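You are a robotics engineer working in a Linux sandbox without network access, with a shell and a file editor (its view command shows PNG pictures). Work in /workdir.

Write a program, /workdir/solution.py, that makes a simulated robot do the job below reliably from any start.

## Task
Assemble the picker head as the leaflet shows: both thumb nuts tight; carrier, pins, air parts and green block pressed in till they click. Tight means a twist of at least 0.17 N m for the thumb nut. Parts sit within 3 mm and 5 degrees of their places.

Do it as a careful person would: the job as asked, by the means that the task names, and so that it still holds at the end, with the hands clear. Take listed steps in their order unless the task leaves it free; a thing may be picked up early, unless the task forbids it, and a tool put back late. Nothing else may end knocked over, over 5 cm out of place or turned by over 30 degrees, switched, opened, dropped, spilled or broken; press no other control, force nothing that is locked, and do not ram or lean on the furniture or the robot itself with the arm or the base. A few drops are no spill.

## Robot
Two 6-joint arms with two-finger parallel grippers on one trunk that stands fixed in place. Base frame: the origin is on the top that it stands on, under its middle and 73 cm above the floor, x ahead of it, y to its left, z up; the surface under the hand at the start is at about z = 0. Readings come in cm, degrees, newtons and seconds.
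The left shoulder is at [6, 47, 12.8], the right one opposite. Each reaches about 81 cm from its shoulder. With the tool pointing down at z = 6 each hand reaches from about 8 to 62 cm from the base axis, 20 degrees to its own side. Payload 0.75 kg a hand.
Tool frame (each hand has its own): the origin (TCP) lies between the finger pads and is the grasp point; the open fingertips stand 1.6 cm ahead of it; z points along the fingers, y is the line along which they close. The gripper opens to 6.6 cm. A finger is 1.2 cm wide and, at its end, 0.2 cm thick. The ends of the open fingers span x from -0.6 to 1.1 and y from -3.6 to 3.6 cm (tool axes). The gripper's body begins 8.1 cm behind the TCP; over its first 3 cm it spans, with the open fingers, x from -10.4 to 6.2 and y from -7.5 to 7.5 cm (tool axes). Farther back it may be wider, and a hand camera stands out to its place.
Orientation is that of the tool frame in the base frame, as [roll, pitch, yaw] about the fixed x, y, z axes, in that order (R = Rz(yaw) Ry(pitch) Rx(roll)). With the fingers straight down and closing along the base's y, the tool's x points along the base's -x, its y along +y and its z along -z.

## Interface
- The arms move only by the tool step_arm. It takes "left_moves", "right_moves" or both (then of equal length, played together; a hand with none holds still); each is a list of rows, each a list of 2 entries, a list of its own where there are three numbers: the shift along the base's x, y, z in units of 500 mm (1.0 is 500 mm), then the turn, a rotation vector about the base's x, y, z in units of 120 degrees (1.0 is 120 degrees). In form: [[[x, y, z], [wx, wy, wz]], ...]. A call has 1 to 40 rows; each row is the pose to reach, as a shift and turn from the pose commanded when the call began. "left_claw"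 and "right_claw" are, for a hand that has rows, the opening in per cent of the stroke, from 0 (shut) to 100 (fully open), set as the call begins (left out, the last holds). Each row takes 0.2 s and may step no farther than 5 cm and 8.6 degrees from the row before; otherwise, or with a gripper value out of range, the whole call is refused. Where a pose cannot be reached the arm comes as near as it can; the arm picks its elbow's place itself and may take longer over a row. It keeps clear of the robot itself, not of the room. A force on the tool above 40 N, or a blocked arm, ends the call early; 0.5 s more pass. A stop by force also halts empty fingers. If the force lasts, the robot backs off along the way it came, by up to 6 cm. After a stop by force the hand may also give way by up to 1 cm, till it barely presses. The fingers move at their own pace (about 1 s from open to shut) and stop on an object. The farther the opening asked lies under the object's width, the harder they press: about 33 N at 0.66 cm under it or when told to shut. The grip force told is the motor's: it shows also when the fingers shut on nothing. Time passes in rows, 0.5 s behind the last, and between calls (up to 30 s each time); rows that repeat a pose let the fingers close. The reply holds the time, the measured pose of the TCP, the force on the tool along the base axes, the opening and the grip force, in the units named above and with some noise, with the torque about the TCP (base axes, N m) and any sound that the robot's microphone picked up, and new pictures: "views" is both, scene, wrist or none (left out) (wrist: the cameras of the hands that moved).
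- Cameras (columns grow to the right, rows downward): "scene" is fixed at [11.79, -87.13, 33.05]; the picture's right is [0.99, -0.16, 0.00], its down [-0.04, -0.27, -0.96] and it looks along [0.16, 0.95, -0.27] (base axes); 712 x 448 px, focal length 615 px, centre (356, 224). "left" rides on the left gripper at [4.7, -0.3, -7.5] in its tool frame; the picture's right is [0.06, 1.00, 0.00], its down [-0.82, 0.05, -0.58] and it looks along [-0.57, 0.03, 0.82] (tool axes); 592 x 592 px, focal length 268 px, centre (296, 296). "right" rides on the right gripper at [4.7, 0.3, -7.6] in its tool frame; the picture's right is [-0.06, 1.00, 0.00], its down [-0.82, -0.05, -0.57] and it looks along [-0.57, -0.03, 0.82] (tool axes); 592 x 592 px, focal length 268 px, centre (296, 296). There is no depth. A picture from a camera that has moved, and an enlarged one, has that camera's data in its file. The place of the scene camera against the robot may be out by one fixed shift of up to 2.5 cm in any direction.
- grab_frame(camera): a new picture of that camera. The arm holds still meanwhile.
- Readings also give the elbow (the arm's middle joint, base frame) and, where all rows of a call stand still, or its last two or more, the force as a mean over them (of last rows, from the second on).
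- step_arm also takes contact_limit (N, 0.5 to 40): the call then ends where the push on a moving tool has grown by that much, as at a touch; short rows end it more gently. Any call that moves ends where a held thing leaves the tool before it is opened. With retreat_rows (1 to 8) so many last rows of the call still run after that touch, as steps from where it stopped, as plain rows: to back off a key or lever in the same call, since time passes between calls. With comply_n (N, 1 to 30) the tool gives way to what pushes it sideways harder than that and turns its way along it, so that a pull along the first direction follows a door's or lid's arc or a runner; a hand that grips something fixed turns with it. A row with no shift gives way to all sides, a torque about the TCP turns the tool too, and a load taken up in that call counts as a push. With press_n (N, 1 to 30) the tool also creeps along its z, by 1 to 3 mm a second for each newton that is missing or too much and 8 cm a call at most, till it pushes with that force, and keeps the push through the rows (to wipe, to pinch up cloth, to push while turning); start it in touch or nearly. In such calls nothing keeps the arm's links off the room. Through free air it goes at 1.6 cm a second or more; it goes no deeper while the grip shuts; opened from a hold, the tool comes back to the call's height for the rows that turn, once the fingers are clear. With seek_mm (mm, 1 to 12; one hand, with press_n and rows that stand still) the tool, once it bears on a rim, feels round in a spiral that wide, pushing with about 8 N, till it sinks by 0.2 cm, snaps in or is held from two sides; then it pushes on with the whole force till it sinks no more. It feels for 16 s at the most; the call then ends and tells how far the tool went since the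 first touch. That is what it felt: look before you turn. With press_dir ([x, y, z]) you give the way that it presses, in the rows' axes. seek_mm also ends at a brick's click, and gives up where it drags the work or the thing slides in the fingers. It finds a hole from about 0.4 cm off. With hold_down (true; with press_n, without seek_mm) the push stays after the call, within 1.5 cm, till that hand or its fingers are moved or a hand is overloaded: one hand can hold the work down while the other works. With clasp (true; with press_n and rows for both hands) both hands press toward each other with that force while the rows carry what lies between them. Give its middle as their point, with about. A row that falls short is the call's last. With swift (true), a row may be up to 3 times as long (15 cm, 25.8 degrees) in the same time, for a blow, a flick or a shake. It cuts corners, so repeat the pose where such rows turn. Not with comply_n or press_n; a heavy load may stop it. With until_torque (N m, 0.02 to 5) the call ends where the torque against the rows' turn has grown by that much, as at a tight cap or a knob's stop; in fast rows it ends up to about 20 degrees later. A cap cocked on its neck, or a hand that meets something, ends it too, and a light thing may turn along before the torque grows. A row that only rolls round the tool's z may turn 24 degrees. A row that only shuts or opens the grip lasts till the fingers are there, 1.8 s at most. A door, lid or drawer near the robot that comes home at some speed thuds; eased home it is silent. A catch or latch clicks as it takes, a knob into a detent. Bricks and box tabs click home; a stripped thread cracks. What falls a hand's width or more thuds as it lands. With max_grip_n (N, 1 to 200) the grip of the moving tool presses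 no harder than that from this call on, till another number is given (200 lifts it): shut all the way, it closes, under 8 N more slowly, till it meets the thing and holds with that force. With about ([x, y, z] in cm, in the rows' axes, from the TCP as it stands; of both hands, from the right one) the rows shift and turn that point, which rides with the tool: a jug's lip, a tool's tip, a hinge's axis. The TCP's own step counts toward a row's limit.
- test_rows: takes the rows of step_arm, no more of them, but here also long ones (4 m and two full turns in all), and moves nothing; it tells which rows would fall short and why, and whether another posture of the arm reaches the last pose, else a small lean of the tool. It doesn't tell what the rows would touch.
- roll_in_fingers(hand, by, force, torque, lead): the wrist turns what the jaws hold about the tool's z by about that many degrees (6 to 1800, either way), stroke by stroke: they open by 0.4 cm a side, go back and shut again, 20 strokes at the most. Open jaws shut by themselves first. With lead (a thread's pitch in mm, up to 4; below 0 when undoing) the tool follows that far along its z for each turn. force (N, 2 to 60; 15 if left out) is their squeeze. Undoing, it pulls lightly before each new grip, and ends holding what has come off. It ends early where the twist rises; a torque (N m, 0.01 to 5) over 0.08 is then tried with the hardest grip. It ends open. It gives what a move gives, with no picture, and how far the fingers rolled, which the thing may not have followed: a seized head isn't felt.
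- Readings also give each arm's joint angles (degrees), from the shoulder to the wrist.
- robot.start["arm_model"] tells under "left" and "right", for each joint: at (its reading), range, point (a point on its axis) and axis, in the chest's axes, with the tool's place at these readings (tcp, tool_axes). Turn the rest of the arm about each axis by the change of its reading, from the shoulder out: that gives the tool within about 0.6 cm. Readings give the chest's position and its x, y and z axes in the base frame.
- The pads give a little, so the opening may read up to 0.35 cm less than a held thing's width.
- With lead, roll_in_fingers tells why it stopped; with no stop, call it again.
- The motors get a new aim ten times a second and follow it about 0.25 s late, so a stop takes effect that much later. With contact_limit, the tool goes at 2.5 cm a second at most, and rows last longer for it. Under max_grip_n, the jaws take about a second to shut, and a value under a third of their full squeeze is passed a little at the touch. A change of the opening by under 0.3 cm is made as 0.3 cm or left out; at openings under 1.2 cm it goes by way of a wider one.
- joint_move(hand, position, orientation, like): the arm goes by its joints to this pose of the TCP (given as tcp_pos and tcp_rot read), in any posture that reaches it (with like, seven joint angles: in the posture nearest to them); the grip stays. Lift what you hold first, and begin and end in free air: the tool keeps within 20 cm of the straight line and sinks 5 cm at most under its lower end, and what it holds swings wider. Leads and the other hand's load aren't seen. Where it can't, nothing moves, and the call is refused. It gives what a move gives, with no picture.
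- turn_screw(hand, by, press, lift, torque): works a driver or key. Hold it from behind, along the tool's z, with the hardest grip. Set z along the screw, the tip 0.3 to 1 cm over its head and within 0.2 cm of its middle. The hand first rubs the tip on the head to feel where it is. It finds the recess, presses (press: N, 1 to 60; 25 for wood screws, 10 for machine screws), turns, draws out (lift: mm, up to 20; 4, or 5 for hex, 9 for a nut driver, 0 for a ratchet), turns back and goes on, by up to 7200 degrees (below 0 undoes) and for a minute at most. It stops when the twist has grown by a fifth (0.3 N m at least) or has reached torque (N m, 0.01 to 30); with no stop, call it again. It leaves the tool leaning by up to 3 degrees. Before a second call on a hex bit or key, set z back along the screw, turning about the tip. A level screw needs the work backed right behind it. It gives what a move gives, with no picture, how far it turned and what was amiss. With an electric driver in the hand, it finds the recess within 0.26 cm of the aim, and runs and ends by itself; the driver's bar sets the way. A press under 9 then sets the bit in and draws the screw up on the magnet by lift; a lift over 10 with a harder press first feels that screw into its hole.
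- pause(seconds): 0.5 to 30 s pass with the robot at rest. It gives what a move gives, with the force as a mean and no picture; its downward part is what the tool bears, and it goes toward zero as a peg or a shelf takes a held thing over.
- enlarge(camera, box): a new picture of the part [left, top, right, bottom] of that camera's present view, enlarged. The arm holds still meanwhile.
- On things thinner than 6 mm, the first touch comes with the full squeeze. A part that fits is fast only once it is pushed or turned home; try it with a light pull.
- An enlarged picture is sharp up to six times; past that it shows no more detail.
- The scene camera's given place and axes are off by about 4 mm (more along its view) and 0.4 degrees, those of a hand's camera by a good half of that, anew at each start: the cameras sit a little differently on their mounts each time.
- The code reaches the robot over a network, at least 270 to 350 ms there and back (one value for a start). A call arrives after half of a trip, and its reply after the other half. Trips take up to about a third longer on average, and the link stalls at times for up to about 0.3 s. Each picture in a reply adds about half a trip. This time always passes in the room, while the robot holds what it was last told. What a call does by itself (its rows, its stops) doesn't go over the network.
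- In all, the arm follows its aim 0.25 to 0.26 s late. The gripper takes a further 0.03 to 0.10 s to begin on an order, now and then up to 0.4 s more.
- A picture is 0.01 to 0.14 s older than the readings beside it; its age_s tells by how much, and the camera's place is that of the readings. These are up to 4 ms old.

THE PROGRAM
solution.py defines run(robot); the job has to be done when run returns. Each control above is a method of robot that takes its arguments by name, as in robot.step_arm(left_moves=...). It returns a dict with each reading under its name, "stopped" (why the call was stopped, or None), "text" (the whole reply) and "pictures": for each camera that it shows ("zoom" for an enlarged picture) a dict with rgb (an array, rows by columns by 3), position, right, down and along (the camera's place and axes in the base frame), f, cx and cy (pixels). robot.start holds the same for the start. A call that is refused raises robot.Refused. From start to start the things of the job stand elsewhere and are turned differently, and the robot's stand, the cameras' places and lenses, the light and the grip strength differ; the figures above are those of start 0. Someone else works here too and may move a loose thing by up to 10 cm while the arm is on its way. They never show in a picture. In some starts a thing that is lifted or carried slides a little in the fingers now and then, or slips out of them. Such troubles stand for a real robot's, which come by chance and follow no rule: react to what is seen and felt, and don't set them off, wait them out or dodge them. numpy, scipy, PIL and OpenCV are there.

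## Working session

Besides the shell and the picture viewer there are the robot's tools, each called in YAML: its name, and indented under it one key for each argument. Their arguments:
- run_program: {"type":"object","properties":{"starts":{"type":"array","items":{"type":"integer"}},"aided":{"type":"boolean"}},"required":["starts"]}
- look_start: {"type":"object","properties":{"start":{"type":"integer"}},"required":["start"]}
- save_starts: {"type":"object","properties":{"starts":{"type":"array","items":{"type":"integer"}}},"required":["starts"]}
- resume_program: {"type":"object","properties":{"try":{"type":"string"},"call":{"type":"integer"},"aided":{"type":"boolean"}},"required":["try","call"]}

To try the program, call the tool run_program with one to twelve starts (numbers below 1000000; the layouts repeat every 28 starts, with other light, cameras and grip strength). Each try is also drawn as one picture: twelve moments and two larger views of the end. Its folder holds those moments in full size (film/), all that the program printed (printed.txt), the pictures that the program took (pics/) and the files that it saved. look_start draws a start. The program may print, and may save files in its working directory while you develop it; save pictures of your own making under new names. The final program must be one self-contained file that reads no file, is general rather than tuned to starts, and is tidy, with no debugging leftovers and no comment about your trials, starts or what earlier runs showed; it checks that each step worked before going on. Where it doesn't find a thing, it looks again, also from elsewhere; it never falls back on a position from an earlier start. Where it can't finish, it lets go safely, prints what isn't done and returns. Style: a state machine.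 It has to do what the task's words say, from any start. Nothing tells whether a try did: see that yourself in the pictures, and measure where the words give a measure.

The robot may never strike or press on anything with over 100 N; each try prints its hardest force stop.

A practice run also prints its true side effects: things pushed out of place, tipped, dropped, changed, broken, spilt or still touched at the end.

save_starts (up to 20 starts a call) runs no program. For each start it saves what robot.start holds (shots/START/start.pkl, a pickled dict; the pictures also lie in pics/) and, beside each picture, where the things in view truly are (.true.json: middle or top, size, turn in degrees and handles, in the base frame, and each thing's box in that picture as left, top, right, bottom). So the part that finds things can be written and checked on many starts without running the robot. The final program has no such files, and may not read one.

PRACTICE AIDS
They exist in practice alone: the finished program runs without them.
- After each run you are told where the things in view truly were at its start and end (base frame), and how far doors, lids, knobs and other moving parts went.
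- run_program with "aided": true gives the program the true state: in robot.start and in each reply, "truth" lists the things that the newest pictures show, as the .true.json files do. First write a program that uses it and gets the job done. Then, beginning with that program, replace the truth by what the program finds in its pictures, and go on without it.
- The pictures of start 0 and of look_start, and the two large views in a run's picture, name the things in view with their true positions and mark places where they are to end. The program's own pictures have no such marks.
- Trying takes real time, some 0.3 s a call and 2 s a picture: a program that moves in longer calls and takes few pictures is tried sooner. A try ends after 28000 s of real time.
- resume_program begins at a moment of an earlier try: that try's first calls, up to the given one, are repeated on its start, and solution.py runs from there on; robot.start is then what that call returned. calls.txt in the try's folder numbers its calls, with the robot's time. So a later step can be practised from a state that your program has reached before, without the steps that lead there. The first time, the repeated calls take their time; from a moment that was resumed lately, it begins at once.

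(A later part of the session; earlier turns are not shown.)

```bash
cd /workdir && cat src/a_geometry.py src/b_vision.py
```

```text
import copy
import functools
import itertools
import math
import re

import cv2
import numpy as np
from scipy.linalg import block_diag
from scipy.sparse.csgraph import dijkstra
from scipy.spatial import ConvexHull
from scipy.spatial.transform import Rotation

EX, EY, EZ = np.eye(3)


# ----------------------------------------------------------------------------
# Geometry. Lengths are in cm and poses are 4 x 4 matrices.
# ----------------------------------------------------------------------------

def unit(v):
    v = np.asarray(v, float)
    return v / np.maximum(np.linalg.norm(v, axis=-1, keepdims=True), 1e-12)


def norm(v):
    return float(np.linalg.norm(v))


def cross(a, b):
    return np.array([a[1] * b[2] - a[2] * b[1], a[2] * b[0] - a[0] * b[2], a[0] * b[1] - a[1] * b[0]])


def skew(v):
    return np.array([[0, -v[2], v[1]], [v[2], 0, -v[0]], [-v[1], v[0], 0]])


def rot(w):
    """Rotation matrix of a rotation vector in radians."""
    angle = norm(w)
    if angle < 1e-12:
        return np.eye(3)
    k = skew(np.asarray(w) / angle)
    return np.eye(3) + math.sin(angle) * k + (1 - math.cos(angle)) * k @ k


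def rotvec(r):
    return Rotation.from_matrix(r[:3, :3]).as_rotvec()


def turn(axis, degrees):
    return rot(np.asarray(axis, float) * math.radians(degrees))


def angle_between(a, b):
    return math.degrees(math.acos(np.clip(unit(a) @ unit(b), -1, 1)))


def swing(a, b):
    """The shortest rotation that takes direction a to direction b."""
    axis = cross(a, b)
    if norm(axis) < 1e-9:
        axis = cross(a, EX if abs(a[0]) < 0.9 else EY)
    return turn(unit(axis), angle_between(a, b))


def pose(p=(0, 0, 0), r=None):
    t = np.eye(4)
    t[:3, 3] = p
    if r is not None:
        t[:3, :3] = r
    return t


def inv(t):
    return pose(-t[:3, :3].T @ t[:3, 3], t[:3, :3].T)


def apply(t, points):
    return np.asarray(points, float) @ t[:3, :3].T + t[:3, 3]


def shifted(t, shift):
    return pose(t[:3, 3] + shift, t[:3, :3])


def lifted(poses, height):
    poses = np.array(poses)
    poses[..., 2, 3] += height
    return poses


def twisted(t, twist, centre):
    """Pose t after a shift twist[:3] and a turn twist[3:] about centre."""
    r = rot(twist[3:])
    return pose(centre + twist[:3] + r @ (t[:3, 3] - centre), r @ t[:3, :3])


def twist_between(a, b):
    """The twist about a's origin that takes pose a to pose b."""
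    return np.r_[b[:3, 3] - a[:3, 3], rotvec(b[:3, :3] @ a[:3, :3].T)]


def blend(a, b, share):
    return twisted(a, twist_between(a, b) * share, a[:3, 3])


def heading_of(t):
    return math.degrees(math.atan2(t[1, 0], t[0, 0]))


def spread(cm, degrees):
    """Covariance of a twist from its standard deviations."""
    return np.diag(np.r_[np.ones(3) * cm, np.radians(np.ones(3) * degrees)] ** 2)


def circle(radius, sides=32):
    a = np.arange(sides) * 2 * np.pi / sides
    return radius * np.c_[np.cos(a), np.sin(a)]


def oblong(sx, sy, corner):
    """Outline of a rectangle with rounded corners."""
    points = []
    for k, (u, v) in enumerate(((1, 1), (-1, 1), (-1, -1), (1, -1))):
        for a in np.radians(90 * k + np.linspace(0, 90, 5)):
            points.append((u * (sx / 2 - corner) + corner * np.cos(a), v * (sy / 2 - corner) + corner * np.sin(a)))
    return np.array(points)


class Solid:
    """A convex body, as the planes that bound it."""

    def __init__(self, normals, offsets, corners):
        self.normals, self.offsets, self.corners = normals, offsets, corners
        self.bounds = np.array([corners.min(0), corners.max(0)])
        self.centre = self.bounds.mean(0)
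        self.radius = np.linalg.norm(corners - self.centre, axis=1).max()

    @staticmethod
    def around(corners):
        corners = np.asarray(corners, float)
        planes = np.unique(ConvexHull(corners).equations.round(5), axis=0)
        return Solid(planes[:, :3], -planes[:, 3], corners)

    @staticmethod
    def box(x, y, z):
        return Solid.around([(a, b, c) for a in x for b in y for c in z])

    def moved(self, t):
        normals = self.normals @ t[:3, :3].T
        return Solid(normals, self.offsets + normals @ t[:3, 3], apply(t, self.corners))

    def gap(self, points):
        """How far each point is outside (never more than the true distance)."""
        return (points @ self.normals.T - self.offsets).max(-1)

    def hides(self, points, eye, margin):
        """Which points cannot be seen from eye, were the body grown by margin."""
        hidden = np.zeros(len(points), bool)
        ray, to_centre = points - eye, self.centre - eye
        share = np.clip(ray @ to_centre / (ray * ray).sum(1), 0, 1)
        near = np.linalg.norm(ray * share[:, None] - to_centre, axis=1) < self.radius + 2 * max(margin, 0)
        if near.any():
            a = points[near] @ self.normals.T - self.offsets - margin
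            b = self.normals @ eye - self.offsets - margin
            t = a / np.where(np.abs(a - b) < 1e-9, 1e-9, a - b)
            enter, leave = np.where(a > 0, t, 0).max(1), np.where(b > 0, t, 1).min(1)
            hidden[near] = (enter < leave) & ~((a > 0) & (b > 0)).any(1)
        return hidden


class Well:
    """An upright bore: what lies in it shows only through its mouth."""

    def __init__(self, mouth, radius):
        self.mouth, self.radius = mouth, radius

    def hides(self, points, eye, margin):
        share = (self.mouth[2] - points[:, 2:]) / (eye[2] - points[:, 2:])
        passing = points + share * (eye - points) - self.mouth
        return (share[:, 0] > 0) & (np.linalg.norm(passing, axis=1) > self.radius - 2 * margin)


class Shape:
    """A rigid thing as cameras see it: points on its edges, coloured points on its faces, convex solids.

    A row of edges holds: place, direction, the normals of both faces, crease, weight, depth below the surface
    and colour class. A row of skin holds: place, normal and colour class.
    """

    def __init__(self, step):
        self.step = step
        self.edges = np.zeros((0, 16))
        self.skin = np.zeros((0, 7))
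        self.solids = []

    def line(self, a, b, n1, n2, crease=1, weight=1.0, sunk=0.0, colour=-1):
        """An edge between faces with normals n1 and n2; one that is no crease shows only as an outline."""
        count = self.pieces(norm(b - a))
        points = a + np.outer((np.arange(count) + 0.5) / count, b - a)
        weight *= min(1.0, norm(b - a) / count / self.step)
        rest = np.tile(np.r_[unit(b - a), n1, n2, crease, weight, sunk, colour], (count, 1))
        self.edges = np.vstack([self.edges, np.c_[points, rest]])

    def pieces(self, length):
        return max(1, round(length / self.step))

    def mark(self, outline, z, at=(0, 0), up=1, weight=1.0):
        """An outline drawn on a level face that looks up or (up=-1) down."""
        points = np.c_[outline + at, np.full(len(outline), z)]
        for a, b in zip(points, np.roll(points, -1, 0)):
            self.line(a, b, up * EZ, up * EZ, 1, weight)
        return self

    def hole(self, outline, mouth, z, chamfer, at=(0, 0), up=1, weight=1.0):
        """A hole in a level face, with a chamfer from the outline mouth down to its own outline."""
        self.mark(mouth, z, at, up, 0.5 * weight)
        points = np.c_[outline + at, np.full(len(outline), z - up * chamfer)]
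        for a, b in zip(points, np.roll(points, -1, 0)):
            wall = cross(EZ, unit(b - a))
            self.line(a, b, unit(wall + up * EZ), wall, 1, 0.5 * weight, up * chamfer)
        return self

    def bore(self, radius, z, chamfer, **options):
        return self.hole(circle(radius, 24), circle(radius + chamfer, 24), z, chamfer, **options)

    def paint(self, points, normal, colour):
        points = np.atleast_2d(points)
        normals = np.broadcast_to(normal, points.shape)
        self.skin = np.vstack([self.skin, np.c_[points, normals, np.full(len(points), colour)]])
        return self

    def cap(self, outline, z, shares, colour, up=1):
        """Colours a level face, at the given shares of its outline."""
        for share in shares:
            self.paint(np.c_[outline * share, np.full(len(outline), z)], up * EZ, colour)
        return self

    def loft(self, rings, at=(0, 0), colour=-1, creases=None, weight=1.0):
        """A convex body through outlines at rising heights; creases lists the rings that show as edges."""
        v = np.array([np.c_[outline + at, np.full(len(outline), z)] for z, outline in rings])
        ahead = np.roll(v, -1, 1)
        normals = unit(np.cross(ahead[:-1] - v[:-1], v[1:] - v[:-1]))
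        sides = v.shape[1]
        for i in range(len(v)):
            for j in range(sides):
                below = normals[i - 1, j] if i else -EZ
                above = normals[i, j] if i < len(normals) else EZ
                self.line(v[i, j], ahead[i, j], below, above, creases is None or i in creases, weight, 0, colour)
                if i < len(normals):
                    sharp = normals[i, j - 1] @ above < 0.8
                    self.line(v[i, j], v[i + 1, j], normals[i, j - 1], above, sharp, weight, 0, colour)
                    if colour >= 0 and v[i + 1, j, 2] - v[i, j, 2] > 0.3:
                        self._paint_side(v[i, j], ahead[i, j], v[i + 1, j] - v[i, j], above, colour)
        self.solids.append(Solid.around(v[:, ::2 if sides > 24 else 1].reshape(-1, 3)))
        return self

    def _paint_side(self, a, b, rise, normal, colour):
        spacing = 4 * self.step
        across, up = max(1, int(norm(b - a) / spacing)), max(1, int(norm(rise) / spacing))
        self.paint([a + (b - a) * (i + 0.5) / across + rise * (k + 0.5) / up
                    for i in range(across) for k in range(up)], normal, colour)

    def lathe(self, profile, at=(0, 0), sides=32, **options):
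        return self.loft([(z, circle(r, sides)) for z, r in profile], at, **options)

    def block(self, sx, sy, z0, z1, corner, chamfers=(0, 0), at=(0, 0), **options):
        """A box with rounded upright edges, chamfered below and above."""
        low, high = chamfers
        rings = ([(z0, low)] if low else []) + [(z0 + low, 0), (z1 - high, 0)] + ([(z1, high)] if high else [])
        outlines = [(z, oblong(sx - 2 * cut, sy - 2 * cut, max(corner - cut, 0.04))) for z, cut in rings]
        return self.loft(outlines, at, **options)

    def centred(self):
        """Moves the origin from the foot up to half the height."""
        half = max(s.corners[:, 2].max() for s in self.solids) / 2
        self.edges[:, 2] -= half
        self.skin[:, 2] -= half
        self.solids = [s.moved(pose((0, 0, -half))) for s in self.solids]
        return self

# ----------------------------------------------------------------------------
# Vision: shapes are fitted to the edges in pictures.
# ----------------------------------------------------------------------------

BLUE, GREEN, RED, WARM, DARK, GREY = range(6)


def ramp(x, low, high):
    return np.clip((x - low) / (high - low), 0, 1)


def colour_shares(rgb):
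    """How much each pixel is of each colour class, from 0 to 1."""
    r, g, b = np.moveaxis(np.log(rgb + 12), -1, 0)
    blue = ramp(b - r, 0.7, 1.1) * ramp(b - g, 0.35, 0.6)
    green = ramp(g - r, 0.4, 0.75) * ramp(g - b, 0.15, 0.35)
    red = ramp(r - g, 0.45, 0.8) * ramp(r - g - (g - b), 0.2, 0.5)
    warm = ramp(g - b, 0.17, 0.42) * ramp(r - g, -0.15, 0) * (1 - red)
    dark = ramp(rgb.max(-1), 110, 60)
    grey = ramp(2 * g - r - b, 0.25, 0.1) * (1 - np.maximum(np.maximum(blue, red), warm))
    return np.stack([blue, green, red, warm, dark, grey]).astype(np.float32)


def own_colour(rgb, colours):
    """How much the pixels in each row are of that row's colour class. Brass mirrors the light and the black hand."""
    share = colour_shares(rgb)[colours, np.arange(len(colours))]
    mirrored = 0.8 * ramp(rgb[..., :2].min(-1), 235, 250) + 0.6 * ramp(rgb.max(-1), 25, 12) * (rgb[..., 1] > rgb[..., 2])
    return np.maximum(share.T, (colours == WARM) * mirrored.T).T


class View:
    """A picture, the pose of its camera, and the solids (in the camera's frame) that ride in front of it."""

    FINE = np.float32(64)

    def __init__(self, picture, t, blinds=()):
        rgb = np.float32(picture["rgb"][..., :3])
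        self.f, self.centre = picture["f"], np.array([picture["cx"], picture["cy"]]) - 0.5
        self.size = np.array(rgb.shape[1::-1])
        self.pose = t
        self.blinds = list(blinds)
        self.smooth = np.uint16(self.FINE * cv2.GaussianBlur(rgb, (0, 0), 0.7))
        self.known = np.zeros(rgb.shape[:2], np.uint8)
        self._maps = {}

    @staticmethod
    def given_pose(picture):
        axes = np.array([picture["right"], picture["down"], picture["along"]], float).T
        return pose(picture["position"], Rotation.from_matrix(axes).as_matrix())

    def project(self, points):
        local = apply(inv(self.pose), points)
        return local[..., :2] / np.maximum(local[..., 2:], 0.5) * self.f + self.centre

    def rays(self, pixels):
        flat = (np.asarray(pixels, float) - self.centre) / self.f
        return unit(np.concatenate([flat, np.ones_like(flat[..., :1])], -1) @ self.pose[:3, :3].T)

    def on_level(self, pixels, z):
        rays, eye = self.rays(pixels), self.pose[:3, 3]
        return eye + rays * (z - eye[2]) / np.minimum(rays[..., 2:], -1e-3)

    def shows(self, points, blockers=(), border=3):
        """Which points lie in the picture with nothing known in front of them."""
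        local = apply(inv(self.pose), points)
        pixels = self.project(points)
        seen = (local[:, 2] > 2) & ((pixels > border) & (pixels < self.size - 1 - border)).all(1)
        for solid in self.blinds:
            seen[seen] = ~solid.hides(local[seen], np.zeros(3), 0.06)
        for solid in blockers:
            seen[seen] = ~solid.hides(points[seen], self.pose[:3, 3], 0.05)
        return seen

    def sample(self, pixels):
        pixels = np.asarray(pixels, np.float32)
        grid = pixels.reshape(len(pixels), -1, 2)
        values = cv2.remap(self.smooth, grid, None, cv2.INTER_LINEAR, borderMode=cv2.BORDER_REPLICATE)
        return values.reshape(pixels.shape[:-1] + (3,)) / self.FINE

    def maps(self, shrink):
        """Of the shrunken picture: nearness to a sharp edge in each of eight directions, then the colour shares."""
        if shrink not in self._maps:
            small = cv2.resize(self.smooth, None, fx=1 / shrink, fy=1 / shrink, interpolation=cv2.INTER_AREA) / self.FINE
            level = cv2.GaussianBlur(small.mean(2), (0, 0), 1.5) + 25
            sharp = small - cv2.GaussianBlur(small, (0, 0), 2.0)
            gx, gy = cv2.Sobel(sharp, -1, 1, 0) / 8, cv2.Sobel(sharp, -1, 0, 1) / 8
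            xx, xy, yy = [cv2.GaussianBlur(m.mean(2), (0, 0), 0.6) for m in (gx * gx, gx * gy, gy * gy)]
            power = np.hypot(xx - yy, 2 * xy) / level ** 2
            strength, heading = power / (power + 0.018 ** 2), np.arctan2(2 * xy, xx - yy)
            strength *= 1 - 0.8 * cv2.resize(self.known, strength.shape[::-1], interpolation=cv2.INTER_AREA) / 255
            maps = []
            for k in range(8):
                response = strength * np.maximum(np.cos(heading - k * np.pi / 4), 0) ** 3
                maps.append(np.uint8(255 * cv2.GaussianBlur(cv2.dilate(response, np.ones((2, 2))), (0, 0), 0.9)))
            self._maps[shrink] = np.concatenate([maps, np.uint8(255 * colour_shares(small))])
        return self._maps[shrink]


def outline_of(shape, t, view, blockers=(), most=400):
    """The shape's visible edge points at pose t: places, pixels, normals in the picture, weights, hues.

    A row of hues holds the colour class beside the edge and whether the edge is on the silhouette.
    """
    eye = apply(inv(t), view.pose[:3, 3])
    edges = shape.edges
    sight = eye - edges[:, :3]
    front1, front2 = (sight * edges[:, 6:9]).sum(1) > 0, (sight * edges[:, 9:12]).sum(1) > 0
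    edges = np.c_[edges, front1 != front2][(front1 != front2) | (front1 & (edges[:, 12] > 0))]
    pixels = view.project(apply(t, edges[:, :3]))
    edges = edges[((pixels > 0) & (pixels < view.size)).all(1)]
    if len(edges) > 1.5 * most:
        total = np.cumsum(edges[:, 13])
        edges = edges[np.unique(np.searchsorted(total, (np.arange(1.5 * most) + 0.5) * total[-1] / (1.5 * most + 1)))]
        edges[:, 13] = 1
    edges = edges[view.shows(apply(t, edges[:, :3]), blockers)]
    for solid in shape.solids:
        edges = edges[~solid.hides(edges[:, :3] + np.outer(edges[:, 14], EZ), eye, -0.03)]
    points = apply(t, edges[:, :3])
    pixels = view.project(points)
    along = view.project(points + 0.01 * edges[:, 3:6] @ t[:3, :3].T) - pixels
    full = 0.01 * view.f / np.linalg.norm(points - view.pose[:3, 3], axis=1)
    weights = edges[:, 13] * np.minimum(np.linalg.norm(along, axis=1) / full, 1)
    return points, pixels, unit(along)[:, ::-1] * (1, -1), weights, edges[:, 15:].astype(int)


def without_edges(view, things):
    """A copy of the view in which the edges of these shapes, at their poses, count for little."""
    view = copy.copy(view)
    view.known, view._maps = view.known.copy(), {}
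    for shape, t in things:
        points, pixels, normals, _, _ = outline_of(shape, t, view, most=5000)
        lengths = 0.6 * shape.step * view.f / np.linalg.norm(points - view.pose[:3, 3], axis=1)
        along = normals[:, ::-1] * (1, -1) * lengths[:, None]
        cv2.polylines(view.known, np.int32(np.rint(np.stack([pixels - along, pixels + along], 1))), False, 255,
                      int(max(view.f / 110, 4)))
    return view


def edge_marks(view, pixels, normals, hues, reach, count=4):
    """Offsets and strengths (0 to 1) of the sharpest edges across each of the given points."""
    offsets = np.arange(-reach - 3, reach + 4)
    across = pixels[:, None] + normals[:, None] * offsets[:, None]
    along = (normals[:, ::-1] * (1, -1))[:, None]
    strip = sum(view.sample(across + k * along) for k in (-1.5, 0, 1.5)) / 3
    slope = np.linalg.norm(strip[:, 2:] - strip[:, :-2], axis=2) / 2
    level = strip[:, 3:-3].mean(2) + 25
    before, here, after = slope[:, 1:-3], slope[:, 2:-2], slope[:, 3:-1]
    wide = cv2.blur(slope, (13, 1))[:, 2:-2]
    contrast = np.maximum(here - 0.6 * wide, 0) / level
    strength = contrast ** 2 / (contrast ** 2 + 0.03 ** 2) * ((here >= before) & (here > after))
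    strength *= 1 - 0.7 * cv2.remap(view.known, np.float32(across[:, 3:-3]), None, cv2.INTER_NEAREST) / 255
    hued = (hues[:, 0] >= 0) & (hues[:, 0] < DARK)
    if hued.any():
        share = own_colour(strip[hued], hues[hued, 0])
        more, less = np.maximum(share[:, :-6], share[:, 6:]), np.minimum(share[:, :-6], share[:, 6:])
        rare = hues[hued, :1] == RED
        fitting = ramp(more - (0.5 + 0.5 * rare) * less * hues[hued, 1:], 0, 0.8)
        strength[hued] *= 1 - (0.8 + 0.15 * rare) * share.max(1, keepdims=True) * (1 - fitting)
    places = offsets[3:-3] + 0.5 * (before - after) / np.minimum(before - 2 * here + after, -1e-6)
    best = np.argsort(-strength, 1)[:, :count]
    return np.take_along_axis(places, best, 1), np.take_along_axis(strength, best, 1)


class Fit:
    """A fitted pose, its information matrix, and the share of the outline that met an edge."""

    def __init__(self, t, information, score, count):
        self.pose, self.information, self.score, self.count = t, information, score, count


def fit_shape(shape, t, views, covariance, blockers=(), blur=(4.0, 2.0, 1.2), prior=None, centre=None, most=400):
    """Fits the pose to the views' edges. blur: the slack (pixels) of each round; covariance: of the prior pose."""
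    prior = t if prior is None else prior
    centre = prior[:3, 3] if centre is None else centre
    stiffness = np.linalg.inv(covariance)
    information, score, count = np.zeros((6, 6)), 0.0, 0.0
    for slack in blur:
        rows = []
        for view in views:
            points, pixels, normals, weights, hues = outline_of(shape, t, view, blockers, most)
            if len(points) < 4:
                continue
            local = apply(inv(view.pose), points)
            gradient = np.c_[normals, -(normals * local[:, :2]).sum(1) / local[:, 2]] * view.f / local[:, 2:]
            gradient = gradient @ view.pose[:3, :3].T
            rows.append((np.c_[gradient, np.cross(points - centre, gradient)], weights,
                         *edge_marks(view, pixels, normals, hues, int(2.5 * slack + 2))))
        if not rows:
            return Fit(t, np.zeros((6, 6)), 0.0, 0.0)
        jacobian, weights, places, strengths = (np.concatenate(r) for r in zip(*rows))
        change = t @ inv(prior)
        drift = np.r_[apply(change, centre) - centre, rotvec(change)]
        step, count = np.zeros(6), weights.sum()
        trust = min(1.0, 60 / count)
        for width in slack * np.array([1.0, 1.0, 0.85, 0.85, 0.7, 0.7]):
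            misses = places - (jacobian @ step)[:, None]
            likely = strengths * np.exp(-0.5 * (misses / width) ** 2)
            likely /= likely.sum(1, keepdims=True) + 0.15
            pull = weights * trust / width ** 2
            information = jacobian.T @ (jacobian * (pull * likely.sum(1))[:, None])
            step += np.linalg.solve(information + stiffness,
                                    jacobian.T @ (pull * (likely * misses).sum(1)) - stiffness @ (drift + step))
        misses = places - (jacobian @ step)[:, None]
        score = weights @ (strengths * np.exp(-0.5 * (misses / max(slack, 1.5)) ** 2)).max(1) / count
        t = twisted(t, step, centre)
    return Fit(t, information, score, count)


def skin_of(shape, t, view, blockers=(), most=150):
    """The pixels and colour classes of the shape's visible coloured points."""
    eye = apply(inv(t), view.pose[:3, 3])
    skin = shape.skin[(unit(eye - shape.skin[:, :3]) * shape.skin[:, 3:6]).sum(1) > 0.3]
    skin = skin[::len(skin) // most + 1]
    skin = skin[view.shows(apply(t, skin[:, :3]), blockers)]
    for solid in shape.solids:
        skin = skin[~solid.hides(skin[:, :3], eye, -0.06)]
    return view.project(apply(t, skin[:, :3])), skin[:, 6].astype(int)


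def silhouette(shape, t, view):
    mask = np.zeros(view.size[::-1], np.uint8)
    for solid in shape.solids:
        corners = np.clip(view.project(apply(t, solid.corners)), -5000, 5000)
        cv2.fillConvexPoly(mask, cv2.convexHull(np.int32(corners * 8)), 1, shift=3)
    return mask


def colour_match(shape, t, views, hue, blockers=()):
    """The share of the shape that has its own colours, and the share of its surroundings that has its hue."""
    inside, outside = [], []
    for view in views:
        pixels, colours = skin_of(shape, t, view, blockers)
        if len(pixels) < 4:
            continue
        inside.append(own_colour(view.sample(pixels), colours).mean())
        if hue < DARK:
            gap = cv2.distanceTransform(1 - silhouette(shape, t, view), cv2.DIST_L2, 3)
            per_cm = view.f / norm(t[:3, 3] - view.pose[:3, 3])
            rim = np.argwhere((gap > 1.5 + 0.05 * per_cm) & (gap < 2.5 + 0.3 * per_cm))[:, ::-1]
            if len(rim):
                outside.append(colour_shares(view.sample(rim[::len(rim) // 400 + 1]))[hue].mean())
    return float(np.mean(inside or [0])), float(np.mean(outside or [0]))


def slide_scores(shape, t, view, reach, shrink, colour_weight=0.0, blockers=(), most=90):
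    """How well the shape matches when slid by up to reach shrunken pixels each way, from 0 to 1."""
    _, pixels, normals, weights, _ = outline_of(shape, t, view, blockers, most)
    layers = np.rint(np.arctan2(normals[:, 1], normals[:, 0]) * 8 / np.pi).astype(int) % 8
    weights = (1 - colour_weight) * weights / (weights.sum() + 3)
    if colour_weight:
        spots, colours = skin_of(shape, t, view, blockers, 40)
        pixels, layers = np.r_[pixels, spots], np.r_[layers, 8 + colours]
        weights = np.r_[weights, np.full(len(spots), colour_weight / (len(spots) + 1))]
    side = 2 * reach + 1
    if not len(pixels):
        return np.zeros((side, side), np.float32)
    maps = view.maps(shrink)
    cells = np.rint((pixels + 0.5) / shrink - 0.5).astype(int) - reach
    low, high = cells.min(0), cells.max(0) + side
    window = np.full((len(maps), *(high - low)[::-1]), 30, np.uint8)
    a, b = np.maximum(low, 0), np.minimum(high, maps.shape[:0:-1])
    window[:, a[1] - low[1]:b[1] - low[1], a[0] - low[0]:b[0] - low[0]] = maps[:, a[1]:b[1], a[0]:b[0]]
    patches = np.lib.stride_tricks.sliding_window_view(window, (side, side), (1, 2))
    u, v = (cells - low).T
    return np.einsum("i,ijk->jk", np.float32(weights / 255), patches[layers, v, u])


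def best_slide(scores, shrink, slack):
    """The best score and its slide in pixels; slides of slack pixels lose a tenth."""
    steps = (np.arange(len(scores)) - len(scores) // 2) * shrink
    scores = scores * (1 - 0.1 * (steps[:, None] ** 2 + steps ** 2) / slack ** 2)
    v, u = np.unravel_index(scores.argmax(), scores.shape)
    return float(scores[v, u]), np.array([steps[u], steps[v]], float)


def shift_scores(shape, t, view, shifts, colour_weight, blockers, grain):
    """How well the shape matches under each of a grid of shifts that are grain cm apart."""
    slides = view.project(t[:3, 3] + shifts) - view.project(t[:3, 3])
    per_cm = view.f / max(apply(inv(view.pose), t[:3, 3])[2], 3)
    shrink = min((1, 2, 3, 4, 6, 8), key=lambda s: abs(math.log(s / (0.8 * grain * per_cm))))
    reach = min(int(np.abs(slides).max() / shrink) + 1, 120)
    scores = slide_scores(shape, t, view, reach, shrink, colour_weight, blockers)
    scores = cv2.remap(scores, np.float32(slides / shrink + reach), None, cv2.INTER_LINEAR)
    return 0.5 * (scores + cv2.dilate(scores, np.ones((5, 5) if grain < 0.2 else (3, 3))))


def level_grid(radius, grain):
    steps = np.arange(-radius, radius + 0.01, grain)
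    return np.stack([*np.meshgrid(steps, steps), np.zeros((len(steps),) * 2)], -1)


def match_on_level(shape, t, views, radius, colour_weight, blockers=(), grain=0.13):
    """The best score and pose of the shape when shifted level by up to radius along x and y."""
    shifts = level_grid(radius, grain)
    total = sum(shift_scores(shape, t, view, shifts, colour_weight, blockers, grain) for view in views)
    best = np.unravel_index(total.argmax(), total.shape)
    return float(total[best]) / len(views), shifted(t, shifts[best])
```

```bash
cd /workdir && for f in src/*.py; do awk -v f=$f 'length>120{print f":"FNR": "$0}' $f; done; cat > /tmp/unused.py <<'EOF'
import ast,re,collections
s=open('/workdir/solution.py').read()
t=ast.parse(s)
words=collections.Counter(re.findall(r'[A-Za-z_][A-Za-z_0-9]*',s))
for n in ast.walk(t):
    if isinstance(n,(ast.FunctionDef,ast.ClassDef)) and words[n.name]<2: print('unused def',n.name)
    if isinstance(n,ast.Name) and isinstance(n.ctx,ast.Store) and words[n.id]<2: print('unused name',n.id,n.lineno)
    if isinstance(n,ast.Attribute) and isinstance(n.ctx,ast.Store):
        loads=[m for m in ast.walk(t) if isinstance(m,ast.Attribute) and m.attr==n.attr and isinstance(m.ctx,ast.Load)]
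        if not loads: print('attr never read',n.attr,n.lineno)
    if isinstance(n,ast.FunctionDef):
        st={m.id for m in ast.walk(n) if isinstance(m,ast.Name) and isinstance(m.ctx,ast.Store)}|{a.arg for a in n.args.args}
        ld={m.id for m in ast.walk(n) if isinstance(m,ast.Name) and isinstance(m.ctx,ast.Load)}
        u=st-ld-{'_','self'}
        if u: print('local unused',n.name,u)
    if isinstance(n,(ast.Import,ast.ImportFrom)):
        for a in n.names:
            if words[a.asname or a.name]<2: print('import',a.name)
EOF
python /tmp/unused.py
```

```text
src/b_vision.py:28:     mirrored = 0.8 * ramp(rgb[..., :2].min(-1), 235, 250) + 0.6 * ramp(rgb.max(-1), 25, 12) * (rgb[..., 1] > rgb[..., 2])
src/b_vision.py:84:             small = cv2.resize(self.smooth, None, fx=1 / shrink, fy=1 / shrink, interpolation=cv2.INTER_AREA) / self.FINE
src/c_models.py:146:     for share in np.linspace(0, 1, int(norm(slab[1, 0, 0] - slab[0, 0, 0]) / spacing) + 2) if layers is None else layers:
src/e_world.py:16:     def __init__(self, name, shape, hue, fold, rests, ups, holds, makeshifts=(), flips=False, likenesses=(), weight=0.0):
src/e_world.py:60: END_PLATE = Kind("end plate", stack_shape(0.8, DARK, 0.7, 0.7), DARK, 2, [EZ], [EZ], PLATE_HOLDS, flips=True, weight=1.0)
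src/e_world.py:174:         self.furniture["leaflet"] = Solid.around([(x, y, z) for x, z in ((11, 0), (26, 27), (35, 0)) for y in (-38, 38)])
src/f_find.py:6: # The least qualities of a fit for a part in its seat, a pin in the rack, a loose part, and one that needs no second look.
src/f_find.py:66:     """The pose of the best part of this kind that lies within radius of a guessed pose. One that lies flat is preferred."""
src/f_find.py:134:                 layers = [cv2.remap(edges, np.float32(pixels), None, cv2.INTER_LINEAR) / 255 for edges in view.maps(1)[:8:2]]
src/h_job.py:8: SURVEY = [np.array([x, y, 1.0]) for k, y in enumerate((22, 4, -13, -29)) for x in (9, -3, -15, -26)[::1 if k % 2 else -1]]
src/h_job.py:331:         height = self.seat.entry + 1.5 - miss[2] if norm(miss[:2]) < 1.5 else 6.5 - (self.arm.tool() @ self.in_hand)[2, 3]
src/h_job.py:632:         undone = [seat.kind.name for seat in self.seats if not (seat.part and (seat.host or seat.takes(seat.part.pose, 1)))]
local unused slab_points {'d'}
unused def on_level
local unused set_down {'arm'}
local unused finish {'world'}
attr never read claw 844
attr never read claw 1074
unused name d 728
```

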